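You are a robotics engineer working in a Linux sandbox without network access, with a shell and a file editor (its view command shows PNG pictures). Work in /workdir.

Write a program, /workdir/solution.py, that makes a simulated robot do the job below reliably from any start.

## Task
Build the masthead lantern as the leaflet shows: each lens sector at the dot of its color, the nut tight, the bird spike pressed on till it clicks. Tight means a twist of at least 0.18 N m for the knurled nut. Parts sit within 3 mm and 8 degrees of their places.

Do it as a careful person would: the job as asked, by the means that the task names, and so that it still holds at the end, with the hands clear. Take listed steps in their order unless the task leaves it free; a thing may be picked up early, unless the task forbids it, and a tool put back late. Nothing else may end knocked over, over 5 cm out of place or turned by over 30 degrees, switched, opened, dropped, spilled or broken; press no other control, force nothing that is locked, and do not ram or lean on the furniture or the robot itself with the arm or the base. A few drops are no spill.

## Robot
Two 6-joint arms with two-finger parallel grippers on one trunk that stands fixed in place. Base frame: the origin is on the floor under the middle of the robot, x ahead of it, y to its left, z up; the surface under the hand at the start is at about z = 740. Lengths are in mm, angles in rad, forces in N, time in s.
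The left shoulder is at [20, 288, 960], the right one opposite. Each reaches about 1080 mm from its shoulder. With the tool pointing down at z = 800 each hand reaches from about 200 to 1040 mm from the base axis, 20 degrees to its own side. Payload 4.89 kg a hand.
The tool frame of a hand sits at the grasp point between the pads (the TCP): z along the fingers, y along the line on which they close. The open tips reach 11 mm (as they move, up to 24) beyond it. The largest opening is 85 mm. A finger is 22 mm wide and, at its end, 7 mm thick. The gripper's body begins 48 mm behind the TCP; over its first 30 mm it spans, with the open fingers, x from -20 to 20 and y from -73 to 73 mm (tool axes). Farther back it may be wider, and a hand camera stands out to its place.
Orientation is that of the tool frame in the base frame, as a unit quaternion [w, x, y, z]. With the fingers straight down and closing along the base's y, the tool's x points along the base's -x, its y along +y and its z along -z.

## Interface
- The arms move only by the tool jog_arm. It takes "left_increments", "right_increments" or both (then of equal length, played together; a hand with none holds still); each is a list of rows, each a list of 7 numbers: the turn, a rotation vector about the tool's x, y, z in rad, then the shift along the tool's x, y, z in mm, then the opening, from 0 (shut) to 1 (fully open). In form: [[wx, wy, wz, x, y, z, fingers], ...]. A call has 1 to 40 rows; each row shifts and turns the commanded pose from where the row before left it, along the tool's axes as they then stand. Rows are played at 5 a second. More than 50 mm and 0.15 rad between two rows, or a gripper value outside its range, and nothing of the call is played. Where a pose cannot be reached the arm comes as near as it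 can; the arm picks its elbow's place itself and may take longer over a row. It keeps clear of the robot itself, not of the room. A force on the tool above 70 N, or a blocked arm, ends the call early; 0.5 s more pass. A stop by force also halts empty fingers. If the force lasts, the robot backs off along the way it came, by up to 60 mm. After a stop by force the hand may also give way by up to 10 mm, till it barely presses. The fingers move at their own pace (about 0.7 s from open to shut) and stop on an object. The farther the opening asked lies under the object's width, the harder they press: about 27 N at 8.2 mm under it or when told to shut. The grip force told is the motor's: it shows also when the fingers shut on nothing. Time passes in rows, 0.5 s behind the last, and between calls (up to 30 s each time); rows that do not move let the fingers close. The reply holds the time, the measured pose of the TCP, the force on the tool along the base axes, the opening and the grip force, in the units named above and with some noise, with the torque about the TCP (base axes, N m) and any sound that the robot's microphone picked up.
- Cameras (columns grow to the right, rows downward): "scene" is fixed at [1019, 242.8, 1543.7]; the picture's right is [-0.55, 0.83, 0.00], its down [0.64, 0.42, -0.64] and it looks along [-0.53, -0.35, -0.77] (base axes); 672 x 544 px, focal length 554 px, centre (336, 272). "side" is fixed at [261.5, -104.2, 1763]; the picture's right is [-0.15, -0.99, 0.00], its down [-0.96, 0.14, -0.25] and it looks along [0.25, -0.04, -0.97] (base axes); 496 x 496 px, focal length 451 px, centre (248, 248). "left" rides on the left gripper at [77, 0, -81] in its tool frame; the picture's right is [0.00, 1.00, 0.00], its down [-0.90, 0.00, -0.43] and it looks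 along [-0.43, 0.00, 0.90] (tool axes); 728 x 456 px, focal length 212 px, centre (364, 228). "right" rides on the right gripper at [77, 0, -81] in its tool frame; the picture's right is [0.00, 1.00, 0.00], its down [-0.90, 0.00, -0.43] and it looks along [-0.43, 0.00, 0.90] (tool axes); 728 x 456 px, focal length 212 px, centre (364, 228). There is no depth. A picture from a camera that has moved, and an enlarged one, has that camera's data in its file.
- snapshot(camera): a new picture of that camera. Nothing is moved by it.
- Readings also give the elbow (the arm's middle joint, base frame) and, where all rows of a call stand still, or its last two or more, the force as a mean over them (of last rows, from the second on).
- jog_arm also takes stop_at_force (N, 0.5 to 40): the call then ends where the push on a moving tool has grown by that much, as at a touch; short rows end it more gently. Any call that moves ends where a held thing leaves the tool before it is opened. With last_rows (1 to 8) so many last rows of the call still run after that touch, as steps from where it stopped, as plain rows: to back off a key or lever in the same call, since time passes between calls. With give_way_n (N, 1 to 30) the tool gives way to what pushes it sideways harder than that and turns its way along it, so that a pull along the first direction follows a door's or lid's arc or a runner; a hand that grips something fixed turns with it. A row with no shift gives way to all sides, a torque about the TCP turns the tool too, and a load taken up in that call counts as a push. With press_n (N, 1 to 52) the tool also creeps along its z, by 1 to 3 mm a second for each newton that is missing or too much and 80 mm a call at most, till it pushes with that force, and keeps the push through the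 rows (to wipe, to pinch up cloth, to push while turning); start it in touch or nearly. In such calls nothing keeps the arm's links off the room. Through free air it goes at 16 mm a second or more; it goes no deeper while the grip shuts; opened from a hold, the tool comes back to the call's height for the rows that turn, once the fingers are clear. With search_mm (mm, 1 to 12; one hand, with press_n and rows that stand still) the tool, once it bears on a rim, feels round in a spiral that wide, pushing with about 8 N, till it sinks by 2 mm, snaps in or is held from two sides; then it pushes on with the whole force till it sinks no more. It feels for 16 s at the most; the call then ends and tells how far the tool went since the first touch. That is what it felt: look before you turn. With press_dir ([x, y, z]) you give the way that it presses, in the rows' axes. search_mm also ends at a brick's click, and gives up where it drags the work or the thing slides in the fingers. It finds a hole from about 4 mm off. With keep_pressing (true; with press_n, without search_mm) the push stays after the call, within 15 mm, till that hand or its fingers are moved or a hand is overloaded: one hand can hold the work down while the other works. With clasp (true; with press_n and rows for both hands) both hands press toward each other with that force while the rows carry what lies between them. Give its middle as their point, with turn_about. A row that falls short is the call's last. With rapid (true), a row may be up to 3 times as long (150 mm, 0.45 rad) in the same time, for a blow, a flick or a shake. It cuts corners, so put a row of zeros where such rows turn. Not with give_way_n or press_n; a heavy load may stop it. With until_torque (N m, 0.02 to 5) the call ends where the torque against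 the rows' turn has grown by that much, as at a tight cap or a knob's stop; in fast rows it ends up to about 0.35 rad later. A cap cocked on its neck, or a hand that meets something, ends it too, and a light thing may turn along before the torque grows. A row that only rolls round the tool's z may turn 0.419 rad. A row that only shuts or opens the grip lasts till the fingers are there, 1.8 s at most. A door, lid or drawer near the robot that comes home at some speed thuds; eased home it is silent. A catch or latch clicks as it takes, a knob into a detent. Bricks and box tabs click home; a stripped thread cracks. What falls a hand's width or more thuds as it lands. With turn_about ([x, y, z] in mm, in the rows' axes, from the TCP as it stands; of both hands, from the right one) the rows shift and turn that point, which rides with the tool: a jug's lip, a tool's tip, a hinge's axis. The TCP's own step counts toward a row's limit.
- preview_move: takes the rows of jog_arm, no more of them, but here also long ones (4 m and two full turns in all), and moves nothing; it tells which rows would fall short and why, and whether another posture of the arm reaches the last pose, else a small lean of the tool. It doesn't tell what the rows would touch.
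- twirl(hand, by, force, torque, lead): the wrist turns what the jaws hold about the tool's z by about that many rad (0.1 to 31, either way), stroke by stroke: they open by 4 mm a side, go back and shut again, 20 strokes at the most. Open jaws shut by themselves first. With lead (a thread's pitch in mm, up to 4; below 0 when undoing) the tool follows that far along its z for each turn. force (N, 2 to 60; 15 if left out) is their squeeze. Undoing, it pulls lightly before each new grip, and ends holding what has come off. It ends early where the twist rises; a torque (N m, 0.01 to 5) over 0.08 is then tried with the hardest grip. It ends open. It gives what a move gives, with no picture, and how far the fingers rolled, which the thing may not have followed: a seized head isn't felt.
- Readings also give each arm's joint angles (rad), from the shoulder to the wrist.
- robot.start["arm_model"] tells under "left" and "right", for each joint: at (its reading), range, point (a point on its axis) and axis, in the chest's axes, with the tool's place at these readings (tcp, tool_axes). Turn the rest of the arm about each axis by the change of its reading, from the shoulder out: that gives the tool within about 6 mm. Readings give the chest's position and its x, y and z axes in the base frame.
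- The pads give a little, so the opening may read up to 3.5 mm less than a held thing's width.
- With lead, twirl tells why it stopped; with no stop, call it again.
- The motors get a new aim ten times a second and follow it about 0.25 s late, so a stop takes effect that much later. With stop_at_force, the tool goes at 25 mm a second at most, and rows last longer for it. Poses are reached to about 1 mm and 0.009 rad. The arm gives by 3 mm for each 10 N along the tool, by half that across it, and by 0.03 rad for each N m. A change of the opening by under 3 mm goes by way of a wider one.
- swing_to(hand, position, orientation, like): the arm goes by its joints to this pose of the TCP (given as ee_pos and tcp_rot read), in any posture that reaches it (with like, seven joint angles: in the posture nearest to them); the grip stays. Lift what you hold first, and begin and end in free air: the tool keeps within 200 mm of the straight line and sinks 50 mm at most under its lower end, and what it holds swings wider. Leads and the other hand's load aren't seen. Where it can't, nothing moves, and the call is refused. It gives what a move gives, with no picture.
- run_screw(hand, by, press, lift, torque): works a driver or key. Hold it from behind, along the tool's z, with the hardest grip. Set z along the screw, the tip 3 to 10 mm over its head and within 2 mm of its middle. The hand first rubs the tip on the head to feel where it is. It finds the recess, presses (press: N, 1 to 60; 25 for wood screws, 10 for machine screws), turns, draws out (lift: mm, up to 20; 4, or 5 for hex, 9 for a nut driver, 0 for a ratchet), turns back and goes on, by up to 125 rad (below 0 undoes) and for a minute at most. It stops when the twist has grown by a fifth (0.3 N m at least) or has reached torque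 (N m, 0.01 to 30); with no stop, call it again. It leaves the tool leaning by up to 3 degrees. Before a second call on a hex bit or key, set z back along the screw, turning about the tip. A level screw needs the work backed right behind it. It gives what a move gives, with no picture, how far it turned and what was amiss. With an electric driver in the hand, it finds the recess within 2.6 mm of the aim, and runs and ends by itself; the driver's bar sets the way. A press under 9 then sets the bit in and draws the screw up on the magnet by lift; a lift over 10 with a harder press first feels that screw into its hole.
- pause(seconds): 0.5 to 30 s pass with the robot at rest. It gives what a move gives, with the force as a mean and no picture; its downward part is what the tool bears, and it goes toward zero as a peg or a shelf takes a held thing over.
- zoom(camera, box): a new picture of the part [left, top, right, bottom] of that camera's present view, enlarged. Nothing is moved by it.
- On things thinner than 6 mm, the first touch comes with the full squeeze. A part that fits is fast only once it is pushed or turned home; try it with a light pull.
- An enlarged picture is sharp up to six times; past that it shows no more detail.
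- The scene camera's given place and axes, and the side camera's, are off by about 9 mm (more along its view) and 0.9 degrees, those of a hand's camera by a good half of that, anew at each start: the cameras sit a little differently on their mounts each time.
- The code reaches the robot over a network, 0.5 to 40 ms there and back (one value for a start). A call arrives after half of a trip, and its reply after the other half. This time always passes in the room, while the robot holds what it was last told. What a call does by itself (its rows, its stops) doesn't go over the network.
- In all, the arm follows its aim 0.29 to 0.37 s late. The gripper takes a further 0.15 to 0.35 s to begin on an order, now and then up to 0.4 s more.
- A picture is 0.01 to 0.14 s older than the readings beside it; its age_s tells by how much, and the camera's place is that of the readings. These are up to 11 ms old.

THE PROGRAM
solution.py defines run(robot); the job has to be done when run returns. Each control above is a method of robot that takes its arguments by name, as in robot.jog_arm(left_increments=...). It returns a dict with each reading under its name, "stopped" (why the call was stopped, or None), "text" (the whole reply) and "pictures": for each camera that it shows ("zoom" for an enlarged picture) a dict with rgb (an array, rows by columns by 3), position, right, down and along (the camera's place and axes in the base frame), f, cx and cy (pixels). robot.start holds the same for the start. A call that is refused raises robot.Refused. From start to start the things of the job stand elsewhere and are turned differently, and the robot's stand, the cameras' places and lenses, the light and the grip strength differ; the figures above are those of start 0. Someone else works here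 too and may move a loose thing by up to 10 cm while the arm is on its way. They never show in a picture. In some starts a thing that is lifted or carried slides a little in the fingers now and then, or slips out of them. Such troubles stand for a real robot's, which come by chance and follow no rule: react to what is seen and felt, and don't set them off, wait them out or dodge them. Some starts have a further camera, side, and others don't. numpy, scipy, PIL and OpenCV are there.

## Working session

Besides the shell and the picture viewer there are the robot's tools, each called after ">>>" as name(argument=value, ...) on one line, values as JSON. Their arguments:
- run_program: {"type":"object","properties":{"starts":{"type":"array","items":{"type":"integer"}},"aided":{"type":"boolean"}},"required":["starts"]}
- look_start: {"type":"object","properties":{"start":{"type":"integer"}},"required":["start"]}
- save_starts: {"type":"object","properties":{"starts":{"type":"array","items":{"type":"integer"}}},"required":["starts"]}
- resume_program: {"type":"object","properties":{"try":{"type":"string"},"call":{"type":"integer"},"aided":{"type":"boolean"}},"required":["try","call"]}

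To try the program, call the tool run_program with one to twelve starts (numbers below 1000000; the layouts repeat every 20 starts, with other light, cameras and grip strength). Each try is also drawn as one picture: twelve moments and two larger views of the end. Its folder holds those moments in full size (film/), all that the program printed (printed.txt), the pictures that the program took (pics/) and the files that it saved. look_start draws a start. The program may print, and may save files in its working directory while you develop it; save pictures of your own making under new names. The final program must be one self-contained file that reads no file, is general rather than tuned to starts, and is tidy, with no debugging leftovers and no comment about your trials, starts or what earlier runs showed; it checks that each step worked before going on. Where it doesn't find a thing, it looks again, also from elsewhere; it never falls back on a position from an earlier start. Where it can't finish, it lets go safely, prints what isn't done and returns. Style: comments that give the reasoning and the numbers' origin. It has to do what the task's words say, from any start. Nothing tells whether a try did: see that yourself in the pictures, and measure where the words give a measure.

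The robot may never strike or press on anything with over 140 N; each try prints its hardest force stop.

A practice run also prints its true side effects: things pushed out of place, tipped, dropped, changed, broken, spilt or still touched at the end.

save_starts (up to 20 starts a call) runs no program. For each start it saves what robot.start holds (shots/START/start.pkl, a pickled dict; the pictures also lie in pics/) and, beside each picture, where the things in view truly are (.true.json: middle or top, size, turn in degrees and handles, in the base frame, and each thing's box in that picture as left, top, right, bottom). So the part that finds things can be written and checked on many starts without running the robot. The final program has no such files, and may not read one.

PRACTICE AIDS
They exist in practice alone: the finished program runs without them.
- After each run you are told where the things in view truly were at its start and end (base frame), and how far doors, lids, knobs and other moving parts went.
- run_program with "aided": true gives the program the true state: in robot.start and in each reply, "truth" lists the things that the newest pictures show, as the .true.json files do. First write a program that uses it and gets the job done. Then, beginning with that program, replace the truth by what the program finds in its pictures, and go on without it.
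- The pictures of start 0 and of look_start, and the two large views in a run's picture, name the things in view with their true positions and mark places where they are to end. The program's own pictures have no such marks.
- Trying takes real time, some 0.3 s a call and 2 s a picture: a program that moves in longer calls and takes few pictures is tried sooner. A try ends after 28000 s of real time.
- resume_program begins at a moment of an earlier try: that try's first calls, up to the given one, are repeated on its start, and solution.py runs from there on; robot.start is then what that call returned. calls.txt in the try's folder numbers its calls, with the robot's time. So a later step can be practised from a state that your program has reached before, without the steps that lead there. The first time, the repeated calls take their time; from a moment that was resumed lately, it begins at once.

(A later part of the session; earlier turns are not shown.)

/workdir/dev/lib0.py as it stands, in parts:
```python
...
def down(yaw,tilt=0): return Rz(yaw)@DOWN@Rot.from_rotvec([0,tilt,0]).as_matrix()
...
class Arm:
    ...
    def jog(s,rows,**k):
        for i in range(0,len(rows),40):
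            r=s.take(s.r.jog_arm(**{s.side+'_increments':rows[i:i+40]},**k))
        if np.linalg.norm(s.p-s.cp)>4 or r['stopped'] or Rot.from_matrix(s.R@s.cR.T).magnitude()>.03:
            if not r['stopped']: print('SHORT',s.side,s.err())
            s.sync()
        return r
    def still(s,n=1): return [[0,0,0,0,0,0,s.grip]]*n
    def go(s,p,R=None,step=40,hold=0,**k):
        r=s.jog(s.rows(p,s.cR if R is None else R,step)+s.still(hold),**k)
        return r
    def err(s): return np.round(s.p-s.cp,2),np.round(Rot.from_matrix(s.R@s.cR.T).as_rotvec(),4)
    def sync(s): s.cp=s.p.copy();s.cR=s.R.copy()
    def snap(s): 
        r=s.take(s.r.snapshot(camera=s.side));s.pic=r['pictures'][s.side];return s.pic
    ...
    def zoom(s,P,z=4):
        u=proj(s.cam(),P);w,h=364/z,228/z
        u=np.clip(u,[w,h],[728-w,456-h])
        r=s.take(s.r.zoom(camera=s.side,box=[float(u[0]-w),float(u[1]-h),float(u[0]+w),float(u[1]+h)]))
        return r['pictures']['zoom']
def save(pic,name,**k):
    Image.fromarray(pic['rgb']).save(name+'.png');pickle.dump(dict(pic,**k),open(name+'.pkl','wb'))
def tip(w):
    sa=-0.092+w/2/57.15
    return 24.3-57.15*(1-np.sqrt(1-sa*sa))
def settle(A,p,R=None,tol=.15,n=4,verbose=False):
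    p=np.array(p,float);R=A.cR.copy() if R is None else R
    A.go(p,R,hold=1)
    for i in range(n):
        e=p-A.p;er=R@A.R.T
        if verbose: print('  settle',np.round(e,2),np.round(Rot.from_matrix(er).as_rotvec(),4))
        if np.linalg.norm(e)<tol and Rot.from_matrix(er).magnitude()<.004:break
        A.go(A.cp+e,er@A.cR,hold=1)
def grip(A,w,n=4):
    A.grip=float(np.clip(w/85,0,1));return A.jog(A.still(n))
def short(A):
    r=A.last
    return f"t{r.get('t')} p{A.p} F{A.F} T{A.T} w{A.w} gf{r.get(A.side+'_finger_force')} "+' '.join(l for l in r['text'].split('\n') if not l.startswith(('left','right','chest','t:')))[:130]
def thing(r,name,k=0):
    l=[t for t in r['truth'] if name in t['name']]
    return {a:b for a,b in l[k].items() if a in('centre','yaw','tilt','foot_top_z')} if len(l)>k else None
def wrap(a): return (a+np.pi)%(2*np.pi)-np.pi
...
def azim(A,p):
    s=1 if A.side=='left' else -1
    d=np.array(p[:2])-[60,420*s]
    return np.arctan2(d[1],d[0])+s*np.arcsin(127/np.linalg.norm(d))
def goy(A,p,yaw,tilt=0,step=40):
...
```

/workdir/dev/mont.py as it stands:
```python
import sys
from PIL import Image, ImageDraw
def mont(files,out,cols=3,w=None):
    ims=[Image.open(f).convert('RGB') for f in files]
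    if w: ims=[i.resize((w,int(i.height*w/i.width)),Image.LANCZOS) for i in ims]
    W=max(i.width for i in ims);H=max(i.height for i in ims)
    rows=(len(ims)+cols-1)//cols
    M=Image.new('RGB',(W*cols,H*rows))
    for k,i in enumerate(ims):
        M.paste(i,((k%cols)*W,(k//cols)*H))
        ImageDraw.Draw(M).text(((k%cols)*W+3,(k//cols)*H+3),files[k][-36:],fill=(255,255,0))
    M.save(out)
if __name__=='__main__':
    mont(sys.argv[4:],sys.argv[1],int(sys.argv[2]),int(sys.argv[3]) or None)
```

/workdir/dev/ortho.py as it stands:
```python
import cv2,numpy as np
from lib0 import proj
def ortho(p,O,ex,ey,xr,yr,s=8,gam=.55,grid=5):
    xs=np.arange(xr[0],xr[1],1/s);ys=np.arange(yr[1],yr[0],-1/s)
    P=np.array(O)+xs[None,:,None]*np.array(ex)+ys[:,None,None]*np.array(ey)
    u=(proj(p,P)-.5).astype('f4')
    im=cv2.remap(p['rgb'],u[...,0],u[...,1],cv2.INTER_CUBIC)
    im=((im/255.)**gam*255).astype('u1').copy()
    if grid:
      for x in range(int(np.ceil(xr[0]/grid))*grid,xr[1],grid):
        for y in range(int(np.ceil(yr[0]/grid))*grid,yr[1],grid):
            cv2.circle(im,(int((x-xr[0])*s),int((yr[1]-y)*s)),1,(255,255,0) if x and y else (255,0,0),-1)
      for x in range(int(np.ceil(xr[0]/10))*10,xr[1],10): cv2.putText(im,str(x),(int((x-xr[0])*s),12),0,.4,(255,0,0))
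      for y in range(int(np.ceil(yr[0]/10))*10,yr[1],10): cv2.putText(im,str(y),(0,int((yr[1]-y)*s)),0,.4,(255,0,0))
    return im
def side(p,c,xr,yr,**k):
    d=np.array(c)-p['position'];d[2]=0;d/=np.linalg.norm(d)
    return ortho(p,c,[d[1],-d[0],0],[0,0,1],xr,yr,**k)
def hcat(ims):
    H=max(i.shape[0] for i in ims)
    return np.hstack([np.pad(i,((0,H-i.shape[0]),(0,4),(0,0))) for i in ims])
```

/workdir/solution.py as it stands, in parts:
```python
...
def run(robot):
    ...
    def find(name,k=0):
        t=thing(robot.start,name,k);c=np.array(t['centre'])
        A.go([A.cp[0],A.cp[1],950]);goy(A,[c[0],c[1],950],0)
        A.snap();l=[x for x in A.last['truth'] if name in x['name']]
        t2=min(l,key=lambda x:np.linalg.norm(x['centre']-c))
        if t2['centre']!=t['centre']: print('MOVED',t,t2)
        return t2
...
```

```bash
cd /workdir; sed "s/'centre'//g; s/'foot_top_z'//g; s/\.0\b//g" runs/013_start0/printed.txt | head -5 | cut -c1-200;  sed "s/'centre'//g; s/'foot_top_z'//g; s/\.0\b//g" runs/013_start0/printed.txt | awk '/^t491/{f=1} f' | cut -c1-200 | head -8; ls -l --time-style=full-iso runs/013_start0/{solution.py,printed.txt}; head -14 runs/013_start0/calls.txt | tr '\n' ';'; python3 dev/mont.py v/a.png 3 660 runs/013_start0/{driver1,white2,spike0,spike1}.png $(ls runs/013_start0/pics/*right.png | tail -1) runs/013_start0/pics/004_right.png
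```

```text
driver t15.5 p[708.2  94.7 775. ] F[-0.3 -0.9  0.5] T[0.02 0.01 0.04] w28.8 gf26.5 
t24.3 p[ 438.7 -129.8  897.6] F[-0.1  0.4  1.2] T[ 0.   -0.02  0.  ] w0.1 gf22 stopped i 122.13648440063436
t25.2 p[ 438.6 -129.9  897.6] F[-0.4  0.2  0.7] T[ 0.03 -0.01 -0.03] w0.1 gf21.9 stopped i 122.13648440063436
t26.2 p[ 438.6 -129.8  897.6] F[0.  0.3 1.2] T[ 0.   -0.01 -0.03] w0.1 gf21.4 stopped in r 122.13648440063436
{: [708, 95, 751], 'yaw': 15, 'tilt': 0, : [740, 762]} {: [440, -131, 807], 'yaw': -121, 'tilt': 0, : [740, 874]}
t491.3 p[ 440.2 -131.5  874.5] F[-0.4 -3.4 15.2] T[-0.05  0.16  0.24] w25.1 gf26.6  [] 0.31122366891212794
    {: [439, -132, 856], 'yaw': 5, 'tilt': 0, : [851, 862]} {: [439, -132, 807], 'yaw': 98, 'tilt': 0, : [740, 874]} {: [540, -258, 766], 'yaw': 109, 'tilt': 0, : [740, 792]}
SHORT right (array([0.1, 0.5, 0. ]), array([ 0.0023,  0.002 , -0.3032]))
t493.7 p[ 440.3 -131.   874.5] F[-1.8 -0.7 14.6] T[-0.09  0.11  0.23] w25.4 gf26.4  [] 0.00799994933400692
    {: [439, -131, 856], 'yaw': -11, 'tilt': 0, : [851, 862]} {: [439, -131, 807], 'yaw': 96, 'tilt': 0, : [740, 874]} {: [540, -258, 766], 'yaw': 109, 'tilt': 0, : [740, 792]}
    {: [439, -131, 856], 'yaw': -11, 'tilt': 0, : [851, 862]} {: [439, -131, 807], 'yaw': 96, 'tilt': 0, : [740, 874]} {: [540, -258, 766], 'yaw': 109, 'tilt': 0, : [740, 792]}
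SHORT right (array([-1.2, -0.5, -6. ]), array([ 0.   , -0.002, -0.01 ]))
t507 p[ 540.9 -257.4  767.1] F[-0.2  0.5  0.5] T[-0.02  0.   -0.01] w17.7 gf26.8 
-rw-r--r-- 1 agent agent 11949 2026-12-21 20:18:56.422961714 +0000 runs/013_start0/printed.txt
-rw-r--r-- 1 agent agent  4079 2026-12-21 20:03:35.995648749 +0000 runs/013_start0/solution.py
1 2.9 s jog_arm;2 4.1 s jog_arm;3 8.1 s jog_arm;4 8.1 s snapshot;5 8.9 s jog_arm;6 10.5 s jog_arm;7 11.5 s jog_arm;8 12.5 s jog_arm;9 13.5 s jog_arm;10 15.5 s jog_arm;11 17.1 s jog_arm;12 17.8 s jog_arm;13 20.4 s jog_arm;14 21.4 s jog_arm;Traceback (most recent call last):
  File "/workdir/dev/mont.py", line 14, in <module>
    mont(sys.argv[4:],sys.argv[1],int(sys.argv[2]),int(sys.argv[3]) or None)
    ~~~~^^^^^^^^^^^^^^^^^^^^^^^^^^^^^^^^^^^^^^^^^^^^^^^^^^^^^^^^^^^^^^^^^^^^
  File "/workdir/dev/mont.py", line 4, in mont
    ims=[Image.open(f).convert('RGB') for f in files]
         ~~~~~~~~~~^^^
    fp = builtins.open(filename, "rb")
FileNotFoundError: [Errno 2] No such file or directory: 'runs/013_start0/pics/004_right.png'
```

View /workdir/v/a.png

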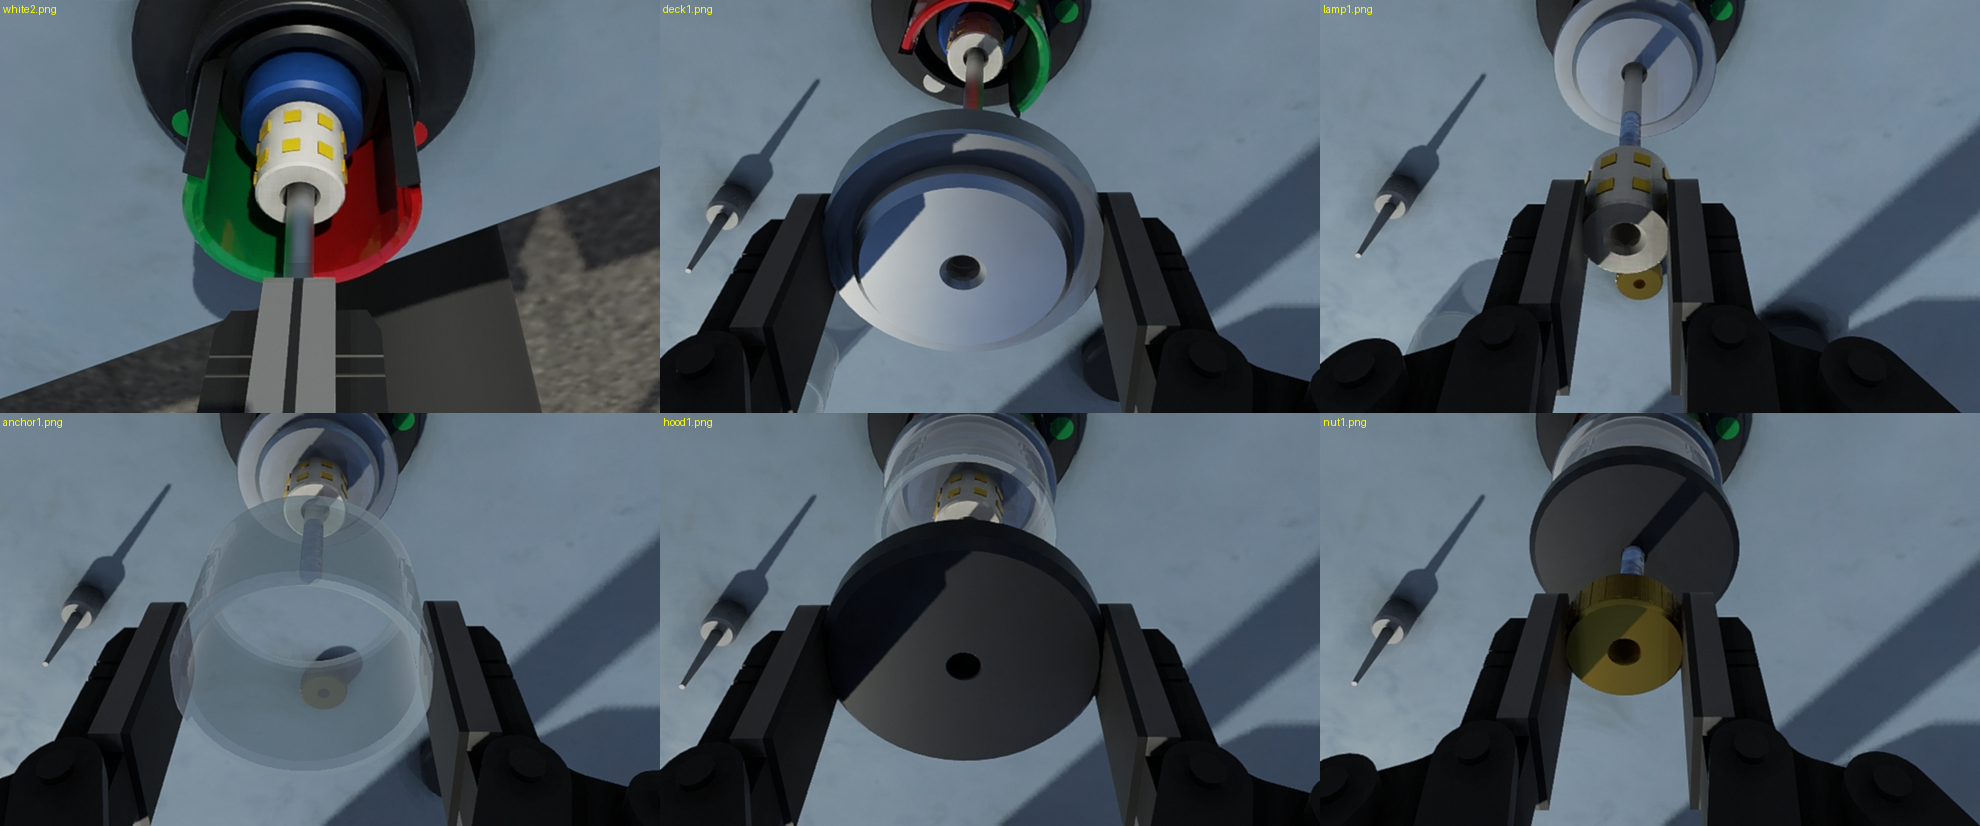

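```bash
cd /workdir; cat > solution.py <<'E'
import sys,time; sys.path.insert(0,'/workdir/dev')
from lib0 import *
def run(robot):
    print('T0',time.time())
    A=Arm(robot,'right');L=Arm(robot,'left')
    b=np.array([439.8,-130.8,740])
    goy(L,[450,520,1000],0)
    c=np.array(thing(robot.start,'nut')['centre'])
    A.grip=42/85
    goy(A,[c[0],c[1],950],0);print(A.err())
    for i in range(3): A.jog(A.still(1));print('hold',A.err()[0])
    for d in ([.5,0,0],[.5,0,0],[-.5,0,0],[0,1,0],[0,-1,0],[0,0,-1],[0,0,1],[0,0,-10],[0,10,0]):
        A.go(A.cp+d);e=A.err()[0];A.jog(A.still(2));print(d,e,A.err()[0])
    zb=2+tip(26)
    settle(A,[c[0],c[1],740+zb+40],n=0);A.snap();c=np.array(thing(A.last,'nut')['centre'])
    settle(A,[c[0],c[1],740+zb+40],n=1);settle(A,[c[0],c[1],740+zb],n=1);grip(A,0)
    A.go([c[0],c[1],940]);y0=azim(A,b)+2.85;goy(A,[b[0],b[1],940],y0)
    settle(A,b+[0,0,134+zb+5],n=2)
    A.go(A.cp-[0,0,26],stop_at_force=4,hold=2);print(short(A)[:90],A.p[2]-740-zb)
    def st():
        r=robot.snapshot(camera='right');print('   ',thing(r,'nut'),thing(r,'base'));return r
    def msg(): return [l for l in A.last['text'].split('\n') if not l.startswith(('left','right','chest','t:'))]
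    h=117
    for k in range(7):
        grip(A,36,1);goy(A,b+[0,0,h+4+tip(26)],y0) if k==0 else (A.go(b+[0,0,h+4+tip(26)]),A.jog([[0,0,-.407,0,0,0,A.grip]]*14))
        A.cR=A.R.copy();settle(A,b+[0,0,h+4+tip(26)],down(y0),n=1);grip(A,0,1);z0=A.p[2]
        if k<6:
            A.jog([[0,0,.407,0,0,0,0]]*14+A.still(2),press_n=8,until_torque=.1);A.sync();print(k,z0,short(A)[:90],msg(),A.last['right_joint angles'][-1]);st()
            h-=.907
        else:
            for i in range(14):
                A.jog([[0,0,.15,0,0,0,0]]*(8 if i<3 else 2)+A.still(4),press_n=20,until_torque=.45);A.sync();print(short(A)[:90],msg(),A.last['right_joint angles'][-1]);st()
                if A.T[2]>.4: break
    print('T1',time.time())
E
```

```text
(no output)
```

>>> run_program(starts=[20,40], aided=true)

```text
start 20: the program ran to its end; ended at 165 s after 117 calls; force stops 0; side effects: lantern base is still touched; lantern nut is still touched; picture: runs/014_start20/film.png
truly, at the start (base frame, mm): lantern base middle [440.0, -131.0, 807.0], turned -121.0 degrees; red lens sector middle [575.0, -56.0, 762.0], turned 0.0 degrees; green lens sector middle [428.0, -286.0, 762.0], turned -151.0 degrees; white lens sector middle [579.0, -372.0, 762.0], turned -25.0 degrees; driver module middle [708.0, 95.0, 751.0], turned 16.0 degrees; lamp core middle [453.0, 218.0, 751.0], turned 71.0 degrees; lamp core middle [442.0, -4.0, 751.0], turned -146.0 degrees; middle deck middle [533.0, 281.0, 749.0], turned -105.0 degrees; anchor light lens middle [655.0, -245.0, 756.0], turned 105.0 degrees; lantern hood middle [659.0, -44.0, 747.0], turned 102.0 degrees; knurled nut middle [598.0, -131.0, 746.0], turned -155.0 degrees; bird spike middle [540.0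, -258.0, 766.0], turned 109.0 degrees; leaflet middle [909.0, -28.0, 873.0], turned -89.0 degrees
truly, at the end (base frame, mm): lantern base middle [444.0, -129.0, 807.0], turned -163.0 degrees; red lens sector middle [575.0, -56.0, 762.0], turned 0.0 degrees; green lens sector middle [428.0, -286.0, 762.0], turned -151.0 degrees; white lens sector middle [579.0, -372.0, 762.0], turned -25.0 degrees; driver module middle [708.0, 95.0, 751.0], turned 16.0 degrees; lamp core middle [453.0, 218.0, 751.0], turned 71.0 degrees; lamp core middle [442.0, -4.0, 751.0], turned -146.0 degrees; middle deck middle [533.0, 281.0, 749.0], turned -105.0 degrees; anchor light lens middle [655.0, -245.0, 756.0], turned 105.0 degrees; lantern hood middle [659.0, -44.0, 747.0], turned 102.0 degrees; knurled nut middle [444.0, -129.0, 856.0], turned -12.0 degrees; bird spike middle [540.0, -258.0, 766.0], turned 109.0 degrees
, 'foot_top_z': [740.0, 874.0]}
SHORT right (array([ 1. ,  0.4, -1.1]), array([-0.006 ,  0.002 , -0.3023]))
t157.8 p[ 441.8 -129.8  828.1] F[-1.2  2.  20.7] T[-0.14 -0.03  0.11] w20.3 gf27.2  [] 2.238
    {'centre': [441.0, -131.0, 856.0], 'yaw': 19.0, 'tilt': 0, 'foot_top_z': [851.0, 862.0]} {'centre': [441.0, -131.0, 807.0], 'yaw': -132.0, 'tilt': 0, 'foot_top_z': [740.0, 874.0]}
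t159.0 p[ 441.6 -130.   828. ] F[0.2 0.2 0.7] T[-0.07  0.04 -0.09] w20.3 gf27.8 stopped in ['stopped in row 3 (right hand): the torque grew by the amount asked; the commanded pose is now the measured one'] 2.445
    {'centre': [441.0, -131.0, 856.0], 'yaw': 20.0, 'tilt': 0, 'foot_top_z': [851.0, 862.0]} {'centre': [441.0, -131.0, 807.0], 'yaw': -132.0, 'tilt': 0, 'foot_top_z': [740.0, 874.0]}
t160.4 p[ 443.  -128.7  827.8] F[-0.6  0.5  2.2] T[-0.02 -0.01 -0.13] w20.3 gf27.3 stopped ['stopped in row 3 (right hand): the torque grew by the amount asked; the commanded pose is now the measured one'] 2.712
    {'centre': [442.0, -130.0, 856.0], 'yaw': 6.0, 'tilt': 0, 'foot_top_z': [851.0, 862.0]} {'centre': [442.0, -130.0, 807.0], 'yaw': -145.0, 'tilt': 0, 'foot_top_z': [740.0, 874.0]}
t161.8 p[ 444.7 -128.3  828. ] F[-0.3 -0.5  1.5] T[-0.02  0.02  0.  ] w20.3 gf27.8 stopped ['stopped in row 3 (right hand): the torque grew by the amount asked; the commanded pose is now the measured one'] 2.981
    {'centre': [443.0, -129.0, 856.0], 'yaw': -8.0, 'tilt': 0, 'foot_top_z': [851.0, 862.0]} {'centre': [443.0, -129.0, 807.0], 'yaw': -159.0, 'tilt': 0, 'foot_top_z': [740.0, 874.0]}
SHORT right (array([ 0.5, -0.4, -0.2]), array([ 0.0012, -0.0021, -0.0679]))
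t162.7 p[ 445.2 -128.7  827.8] F[-0.9  1.1 10.3] T[0.01 0.06 0.38] w20.3 gf27.8  [] 3.049
    {'centre': [444.0, -129.0, 856.0], 'yaw': -12.0, 'tilt': 0, 'foot_top_z': [851.0, 862.0]} {'centre': [444.0, -129.0, 807.0], 'yaw': -163.0, 'tilt': 0, 'foot_top_z': [740.0, 874.0]}
t163.6 p[ 445.2 -128.7  827.8] F[-0.6  1.1 11.1] T[-0.01  0.04  0.33] w20.3 gf27.2  [] 3.053
    {'centre': [444.0, -129.0, 856.0], 'yaw': -12.0, 'tilt': 0, 'foot_top_z': [851.0, 862.0]} {'centre': [444.0, -129.0, 807.0], 'yaw': -163.0, 'tilt': 0, 'foot_top_z': [740.0, 874.0]}
t164.6 p[ 445.2 -128.7  827.8] F[-0.7  0.6 10.2] T[-0.01  0.    0.24] w20.3 gf27.5  [] 3.054
    {'centre': [444.0, -129.0, 856.0], 'yaw': -12.0, 'tilt': 0, 'foot_top_z': [851.0, 862.0]} {'centre': [444.0, -129.0, 807.0], 'yaw': -163.0, 'tilt': 0, 'foot_top_z': [740.0, 874.0]}
T1 1797884762.182879

start 40: the program ran to its end; ended at 165 s after 117 calls; force stops 0; side effects: lantern base is still touched; lantern nut is still touched; picture: runs/014_start40/film.png
truly, at the start (base frame, mm): lantern base middle [440.0, -131.0, 807.0], turned -121.0 degrees; red lens sector middle [575.0, -56.0, 762.0], turned 0.0 degrees; green lens sector middle [428.0, -286.0, 762.0], turned -151.0 degrees; white lens sector middle [579.0, -372.0, 762.0], turned -25.0 degrees; driver module middle [708.0, 95.0, 751.0], turned 16.0 degrees; lamp core middle [453.0, 218.0, 751.0], turned 71.0 degrees; lamp core middle [442.0, -4.0, 751.0], turned -146.0 degrees; middle deck middle [533.0, 281.0, 749.0], turned -105.0 degrees; anchor light lens middle [655.0, -245.0, 756.0], turned 105.0 degrees; lantern hood middle [659.0, -44.0, 747.0], turned 102.0 degrees; knurled nut middle [598.0, -131.0, 746.0], turned -155.0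 degrees; bird spike middle [540.0, -258.0, 766.0], turned 109.0 degrees
truly, at the end (base frame, mm): lantern base middle [442.0, -132.0, 807.0], turned -132.0 degrees; red lens sector middle [575.0, -56.0, 762.0], turned 0.0 degrees; green lens sector middle [428.0, -286.0, 762.0], turned -151.0 degrees; white lens sector middle [579.0, -372.0, 762.0], turned -25.0 degrees; driver module middle [708.0, 95.0, 751.0], turned 16.0 degrees; lamp core middle [453.0, 218.0, 751.0], turned 71.0 degrees; lamp core middle [442.0, -4.0, 751.0], turned -146.0 degrees; middle deck middle [533.0, 281.0, 749.0], turned -105.0 degrees; anchor light lens middle [655.0, -245.0, 756.0], turned 105.0 degrees; lantern hood middle [659.0, -44.0, 747.0], turned 102.0 degrees; knurled nut middle [442.0, -132.0, 856.0], turned 19.0 degrees; bird spike middle [540.0, -258.0, 766.0], turned 109.0 degrees
 T[-0.01  0.04  0.03] w25.4 gf29.4  [] 1.927
    {'centre': [441.0, -131.0, 856.0], 'yaw': 26.0, 'tilt': 0, 'foot_top_z': [851.0, 862.0]} {'centre': [441.0, -131.0, 807.0], 'yaw': -125.0, 'tilt': 0, 'foot_top_z': [740.0, 874.0]}
SHORT right (array([ -0.3,   0.2, -11.3]), array([ 0.0014,  0.0097, -0.301 ]))
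t156.2 p[ 441.  -131.5  837.4] F[-1.  -0.1  5.4] T[0.05 0.01 0.01] w28.1 gf21.9  [] 2.225
    {'centre': [441.0, -131.0, 856.0], 'yaw': 26.0, 'tilt': 0, 'foot_top_z': [851.0, 862.0]} {'centre': [441.0, -131.0, 807.0], 'yaw': -125.0, 'tilt': 0, 'foot_top_z': [740.0, 874.0]}
SHORT right (array([ 0.5,  0.1, -5.3]), array([ 3.000e-04,  1.300e-03, -3.016e-01]))
t158.6 p[ 441.5 -131.4  832.1] F[-2.3  0.8 18.8] T[0.   0.02 0.06] w22.9 gf23.7  [] 2.527
    {'centre': [442.0, -131.0, 856.0], 'yaw': 22.0, 'tilt': 0, 'foot_top_z': [851.0, 862.0]} {'centre': [442.0, -131.0, 807.0], 'yaw': -129.0, 'tilt': 0, 'foot_top_z': [740.0, 874.0]}
SHORT right (array([ 0.4,  0.3, -2.7]), array([-0.0031, -0.0007, -0.2968]))
t160.9 p[ 441.9 -131.1  829.4] F[-2.3  1.8 21.6] T[-0.21 -0.08  0.16] w20.8 gf24.5  [] 2.827
    {'centre': [442.0, -131.0, 856.0], 'yaw': 22.0, 'tilt': 0, 'foot_top_z': [851.0, 862.0]} {'centre': [442.0, -131.0, 807.0], 'yaw': -129.0, 'tilt': 0, 'foot_top_z': [740.0, 874.0]}
SHORT right (array([ 1.2, -0.8, -1.1]), array([-0.0007,  0.0042, -0.2254]))
t162.0 p[ 443.1 -131.9  828.3] F[ 3.1  1.6 15.8] T[-0.27  0.03  0.4 ] w20.3 gf24.1  [] 3.049
    {'centre': [442.0, -132.0, 856.0], 'yaw': 19.0, 'tilt': 0, 'foot_top_z': [851.0, 862.0]} {'centre': [442.0, -132.0, 807.0], 'yaw': -132.0, 'tilt': 0, 'foot_top_z': [740.0, 874.0]}
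t162.9 p[ 443.1 -132.   828.3] F[ 3.2  1.4 15.6] T[-0.22  0.08  0.29] w20.3 gf24.2  [] 3.053
    {'centre': [442.0, -132.0, 856.0], 'yaw': 19.0, 'tilt': 0, 'foot_top_z': [851.0, 862.0]} {'centre': [442.0, -132.0, 807.0], 'yaw': -132.0, 'tilt': 0, 'foot_top_z': [740.0, 874.0]}
t163.8 p[ 443.1 -132.   828.2] F[ 3.1  0.3 16.1] T[-0.28  0.1   0.24] w20.3 gf24.0  [] 3.054
    {'centre': [442.0, -132.0, 856.0], 'yaw': 19.0, 'tilt': 0, 'foot_top_z': [851.0, 862.0]} {'centre': [442.0, -132.0, 807.0], 'yaw': -132.0, 'tilt': 0, 'foot_top_z': [740.0, 874.0]}
t164.7 p[ 443.1 -132.1  828.2] F[ 2.6  1.7 15.8] T[-0.2   0.06  0.17] w20.3 gf24.2  [] 3.056
    {'centre': [442.0, -132.0, 856.0], 'yaw': 19.0, 'tilt': 0, 'foot_top_z': [851.0, 862.0]} {'centre': [442.0, -132.0, 807.0], 'yaw': -132.0, 'tilt': 0, 'foot_top_z': [740.0, 874.0]}
T1 1797884763.3949802
```

```bash
cd /workdir; grep -h "^T[01]" runs/01[45]*/printed.txt; sed "s/'centre'//g; s/'foot_top_z'//g; s/\.0\b//g" runs/014*/printed.txt | grep -v SHORT | cut -c1-190 | head -60
```

```text
T0 1797884553.1505883
T1 1797884762.182879
T0 1797884557.6493826
T1 1797884763.3949802
T0 1797884553.1505883
(array([ 1. ,  0.7, -0.5]), array([-0.002,  0.002,  0.   ]))
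hold [ 1.   0.5 -0.6]
hold [ 1.   0.5 -0.5]
hold [ 1.   0.5 -0.6]
[0.5, 0, 0] [ 0.5  0.5 -0.6] [ 0.5  0.5 -0.6]
[0.5, 0, 0] [ 0.8  0.8 -0.5] [ 0.9  0.7 -0.5]
[-0.5, 0, 0] [ 0.6  0.8 -0.7] [ 0.6  0.8 -0.7]
[0, 1, 0] [ 0.6 -0.1 -0.7] [ 0.6 -0.2 -0.7]
[0, -1, 0] [-0.4 -0.5  0.6] [-0.1 -0.2  0.2]
[0, 0, -1] [ 0.  -0.1  0.1] [-0.1 -0.1  0.1]
[0, 0, 1] [-0.1 -0.1  0.1] [-0.1 -0.1  0. ]
[0, 0, -10] [-0.2 -0.1 -0.3] [-0.1 -0.2 -0.4]
[0, 10, 0] [ 0.2  0.8 -0.2] [ 0.2  0.5 -0.3]
t46.4 p[ 439.5 -131.2  882.2] F[0.  0.1 1. ] T[ 0.02 -0.03  0.  ] w26 gf32.8 stopped in  116.42685244389892
0 884.3 t56.4 p[ 439.7 -131.1  883.4] F[-3.3 -2.3  8.7] T[ 0.04  0.08 -0.02] w25.9 gf32.7  [] 2.836
    {: [440, -131, 861], 'yaw': 63, 'tilt': 0, : [856, 867]} {: [440, -131, 807], 'yaw': -122, 'tilt': 0, : [740, 874]}
1 884.1 t70.5 p[ 440.  -130.6  883. ] F[-1.3 -1.6  7.9] T[0.01 0.06 0.04] w26.1 gf32.4  [] 2.836
    {: [440, -131, 860], 'yaw': 96, 'tilt': 0, : [855, 866]} {: [440, -131, 807], 'yaw': -122, 'tilt': 0, : [740, 874]}
2 883.7 t84.7 p[ 440.  -130.7  882.5] F[0.9 0.  7.3] T[-0.03 -0.01  0.  ] w26.1 gf32.9  [] 2.838
    {: [440, -131, 860], 'yaw': 129, 'tilt': 0, : [854, 865]} {: [440, -131, 807], 'yaw': -122, 'tilt': 0, : [740, 874]}
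3 882.2 t98.7 p[ 439.5 -131.1  880.9] F[-1.9 -0.6  8. ] T[-0.03  0.03  0.04] w25.9 gf32.8  [] 2.834
    {: [440, -131, 859], 'yaw': 163, 'tilt': 0, : [853, 864]} {: [440, -131, 807], 'yaw': -122, 'tilt': 0, : [740, 874]}
4 881 t113.2 p[ 440.1 -130.6  880. ] F[-1.8 -0.7  8.8] T[0.   0.05 0.05] w25.4 gf32.5  [] 2.838
    {: [440, -131, 858], 'yaw': -162, 'tilt': 0, : [852, 863]} {: [440, -131, 807], 'yaw': -122, 'tilt': 0, : [740, 874]}
5 880.6 t127.4 p[ 439.5 -131.2  879.6] F[-1.1 -0.2  8.4] T[0.03 0.09 0.01] w25 gf32  [] 2.833
    {: [440, -131, 857], 'yaw': -128, 'tilt': 0, : [851, 862]} {: [440, -131, 807], 'yaw': -122, 'tilt': 0, : [740, 874]}
t140.3 p[ 440.5 -130.9  872.2] F[-2.6 -2.3 15.3] T[-0.02  0.08  0.05] w25.2 gf33  [] -1.669
    {: [440, -131, 857], 'yaw': 162, 'tilt': 0, : [851, 862]} {: [440, -131, 807], 'yaw': -122, 'tilt': 0, : [740, 874]}
t143.4 p[ 440.8 -130.2  866.4] F[-3.2 -2.2 16.7] T[-0.04  0.03  0.02] w24.8 gf32  [] -0.466
    {: [440, -131, 856], 'yaw': 93, 'tilt': 0, : [851, 862]} {: [440, -131, 807], 'yaw': -122, 'tilt': 0, : [740, 874]}
t146.9 p[ 441.  -130.6  858. ] F[-0.8 -1.5 16.7] T[0.06 0.01 0.13] w25.2 gf33.3  [] 0.733
    {: [440, -130, 856], 'yaw': 30, 'tilt': 0, : [851, 862]} {: [440, -130, 807], 'yaw': -122, 'tilt': 0, : [740, 874]}
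t148.9 p[ 441.1 -130.9  852.9] F[-1.6 -2.8 17.2] T[ 0.03 -0.02 -0.1 ] w25.2 gf33  [] 1.035
    {: [440, -130, 856], 'yaw': 30, 'tilt': 0, : [851, 862]} {: [440, -130, 807], 'yaw': -122, 'tilt': 0, : [740, 874]}
t151.2 p[ 440.8 -130.6  843.5] F[-0.2 -1.2 10.5] T[ 0.03 -0.03  0.07] w26.7 gf30.3  [] 1.328
    {: [440, -130, 856], 'yaw': 29, 'tilt': 0, : [851, 862]} {: [440, -130, 807], 'yaw': -122, 'tilt': 0, : [740, 874]}
t153.1 p[ 440.8 -130.6  833.5] F[-2.  -1.9 19. ] T[-0.02  0.03 -0.02] w24 gf26.1  [] 1.635
    {: [441, -130, 856], 'yaw': 25, 'tilt': 0, : [851, 862]} {: [441, -130, 807], 'yaw': -126, 'tilt': 0, : [740, 874]}
t155.4 p[ 440.8 -130.2  829.2] F[-2.   0.9 21.5] T[-0.02  0.03  0.06] w21.5 gf27  [] 1.93
    {: [441, -130, 856], 'yaw': 25, 'tilt': 0, : [851, 862]} {: [441, -130, 807], 'yaw': -126, 'tilt': 0, : [740, 874]}
t157.8 p[ 441.8 -129.8  828.1] F[-1.2  2.  20.7] T[-0.14 -0.03  0.11] w20.3 gf27.2  [] 2.238
    {: [441, -131, 856], 'yaw': 19, 'tilt': 0, : [851, 862]} {: [441, -131, 807], 'yaw': -132, 'tilt': 0, : [740, 874]}
t159 p[ 441.6 -130.   828. ] F[0.2 0.2 0.7] T[-0.07  0.04 -0.09] w20.3 gf27.8 stopped in ['stopped in row 3 (right hand): the torque grew by the amount asked; the commanded pose is now the m
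    {: [441, -131, 856], 'yaw': 20, 'tilt': 0, : [851, 862]} {: [441, -131, 807], 'yaw': -132, 'tilt': 0, : [740, 874]}
t160.4 p[ 443.  -128.7  827.8] F[-0.6  0.5  2.2] T[-0.02 -0.01 -0.13] w20.3 gf27.3 stopped ['stopped in row 3 (right hand): the torque grew by the amount asked; the commanded pose is now the
    {: [442, -130, 856], 'yaw': 6, 'tilt': 0, : [851, 862]} {: [442, -130, 807], 'yaw': -145, 'tilt': 0, : [740, 874]}
t161.8 p[ 444.7 -128.3  828. ] F[-0.3 -0.5  1.5] T[-0.02  0.02  0.  ] w20.3 gf27.8 stopped ['stopped in row 3 (right hand): the torque grew by the amount asked; the commanded pose is now the
    {: [443, -129, 856], 'yaw': -8, 'tilt': 0, : [851, 862]} {: [443, -129, 807], 'yaw': -159, 'tilt': 0, : [740, 874]}
t162.7 p[ 445.2 -128.7  827.8] F[-0.9  1.1 10.3] T[0.01 0.06 0.38] w20.3 gf27.8  [] 3.049
    {: [444, -129, 856], 'yaw': -12, 'tilt': 0, : [851, 862]} {: [444, -129, 807], 'yaw': -163, 'tilt': 0, : [740, 874]}
t163.6 p[ 445.2 -128.7  827.8] F[-0.6  1.1 11.1] T[-0.01  0.04  0.33] w20.3 gf27.2  [] 3.053
    {: [444, -129, 856], 'yaw': -12, 'tilt': 0, : [851, 862]} {: [444, -129, 807], 'yaw': -163, 'tilt': 0, : [740, 874]}
t164.6 p[ 445.2 -128.7  827.8] F[-0.7  0.6 10.2] T[-0.01  0.    0.24] w20.3 gf27.5  [] 3.054
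    {: [444, -129, 856], 'yaw': -12, 'tilt': 0, : [851, 862]} {: [444, -129, 807], 'yaw': -163, 'tilt': 0, : [740, 874]}
T1 1797884762.182879
T0 1797884557.6493826
(array([ 1.2,  0. , -0.1]), array([-0.004,  0.004,  0.   ]))
hold [ 1.1 -0.9  0.1]
hold [ 1.1 -0.9  0.1]
```

```bash
cd /workdir; cat > solution.py <<'E'
import sys,time; sys.path.insert(0,'/workdir/dev')
from lib0 import *
def run(robot):
    A=Arm(robot,'right');L=Arm(robot,'left')
    goy(A,[560,-330,950],0)
    goy(L,[560,200,1080],-np.pi/2,-1.13)
    k=0
    for yaw,w in [(0,60),(np.pi/2,60),(np.pi/2,36),(-np.pi/2,85),(np.pi/2,0)]:
        A.grip=w/85;goy(A,[560,-330,950],yaw);A.jog(A.still(3))
        save(L.zoom(A.p+[0,0,95],4),f'g{k}',p=A.p,R=A.R,w=A.w);k+=1
    save(L.zoom(A.p+[0,0,200],1.5),f'g{k}',p=A.p,R=A.R,w=A.w)
    r=robot.preview_move(right_increments=[[0,0,0,0,300,0,1],[0,0,0,-600,0,0,1]]);print(r)
E
```

```text
(no output)
```

>>> run_program(starts=[0])

```text
start 0: the program ran to its end; ended at 29 s after 19 calls; force stops 0; side effects: none; picture: runs/015_start0/film.png
truly, at the start (base frame, mm): lantern base middle [440.0, -131.0, 807.0], turned -121.0 degrees; red lens sector middle [575.0, -56.0, 762.0], turned 0.0 degrees; green lens sector middle [428.0, -286.0, 762.0], turned -151.0 degrees; white lens sector middle [579.0, -371.0, 762.0], turned -25.0 degrees; driver module middle [708.0, 95.0, 751.0], turned 16.0 degrees; lamp core middle [453.0, 218.0, 751.0], turned 71.0 degrees; lamp core middle [442.0, -4.0, 751.0], turned -146.0 degrees; middle deck middle [533.0, 281.0, 749.0], turned -105.0 degrees; anchor light lens middle [656.0, -245.0, 756.0], turned 105.0 degrees; lantern hood middle [659.0, -43.0, 747.0], turned 102.0 degrees; knurled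 nut middle [598.0, -131.0, 746.0], turned -155.0 degrees; bird spike middle [540.0, -258.0, 766.0], turned 109.0 degrees
truly, at the end (base frame, mm): lantern base middle [440.0, -131.0, 807.0], turned -121.0 degrees; red lens sector middle [575.0, -56.0, 762.0], turned 0.0 degrees; green lens sector middle [428.0, -286.0, 762.0], turned -151.0 degrees; white lens sector middle [579.0, -371.0, 762.0], turned -25.0 degrees; driver module middle [708.0, 95.0, 751.0], turned 16.0 degrees; lamp core middle [453.0, 218.0, 751.0], turned 71.0 degrees; lamp core middle [442.0, -4.0, 751.0], turned -146.0 degrees; middle deck middle [533.0, 281.0, 749.0], turned -105.0 degrees; anchor light lens middle [656.0, -245.0, 756.0], turned 105.0 degrees; lantern hood middle [659.0, -43.0, 747.0], turned 102.0 degrees; knurled nut middle [598.0, -131.0, 746.0], turned -155.0 degrees; bird spike middle [540.0, -258.0, 766.0], turned 109.0 degrees
{'stopped': None, 'text': 'every row is in reach', 'every row is in reach': '', 'pictures': {}}
```

```bash
cd /workdir; python3 - <<'E'
import sys; sys.path.insert(0,'dev')
from ortho import *
import pickle,glob
from PIL import Image
ims=[]
for k in (0,1,2,4):
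    p=pickle.load(open(glob.glob(f'runs/015*/g{k}.pkl')[0],'rb'))
    ex=p['R'][:,0] if k==0 else p['R'][:,1]
    im=ortho(p,p['p'],ex,-p['R'][:,2],(-80,110) if k==0 else (-80,80),(-35,220),s=3,grid=10,gam=.45)
    ims.append(im)
Image.fromarray(hcat(ims)).save('v/a.png')
E
```

```text
(no output)
```

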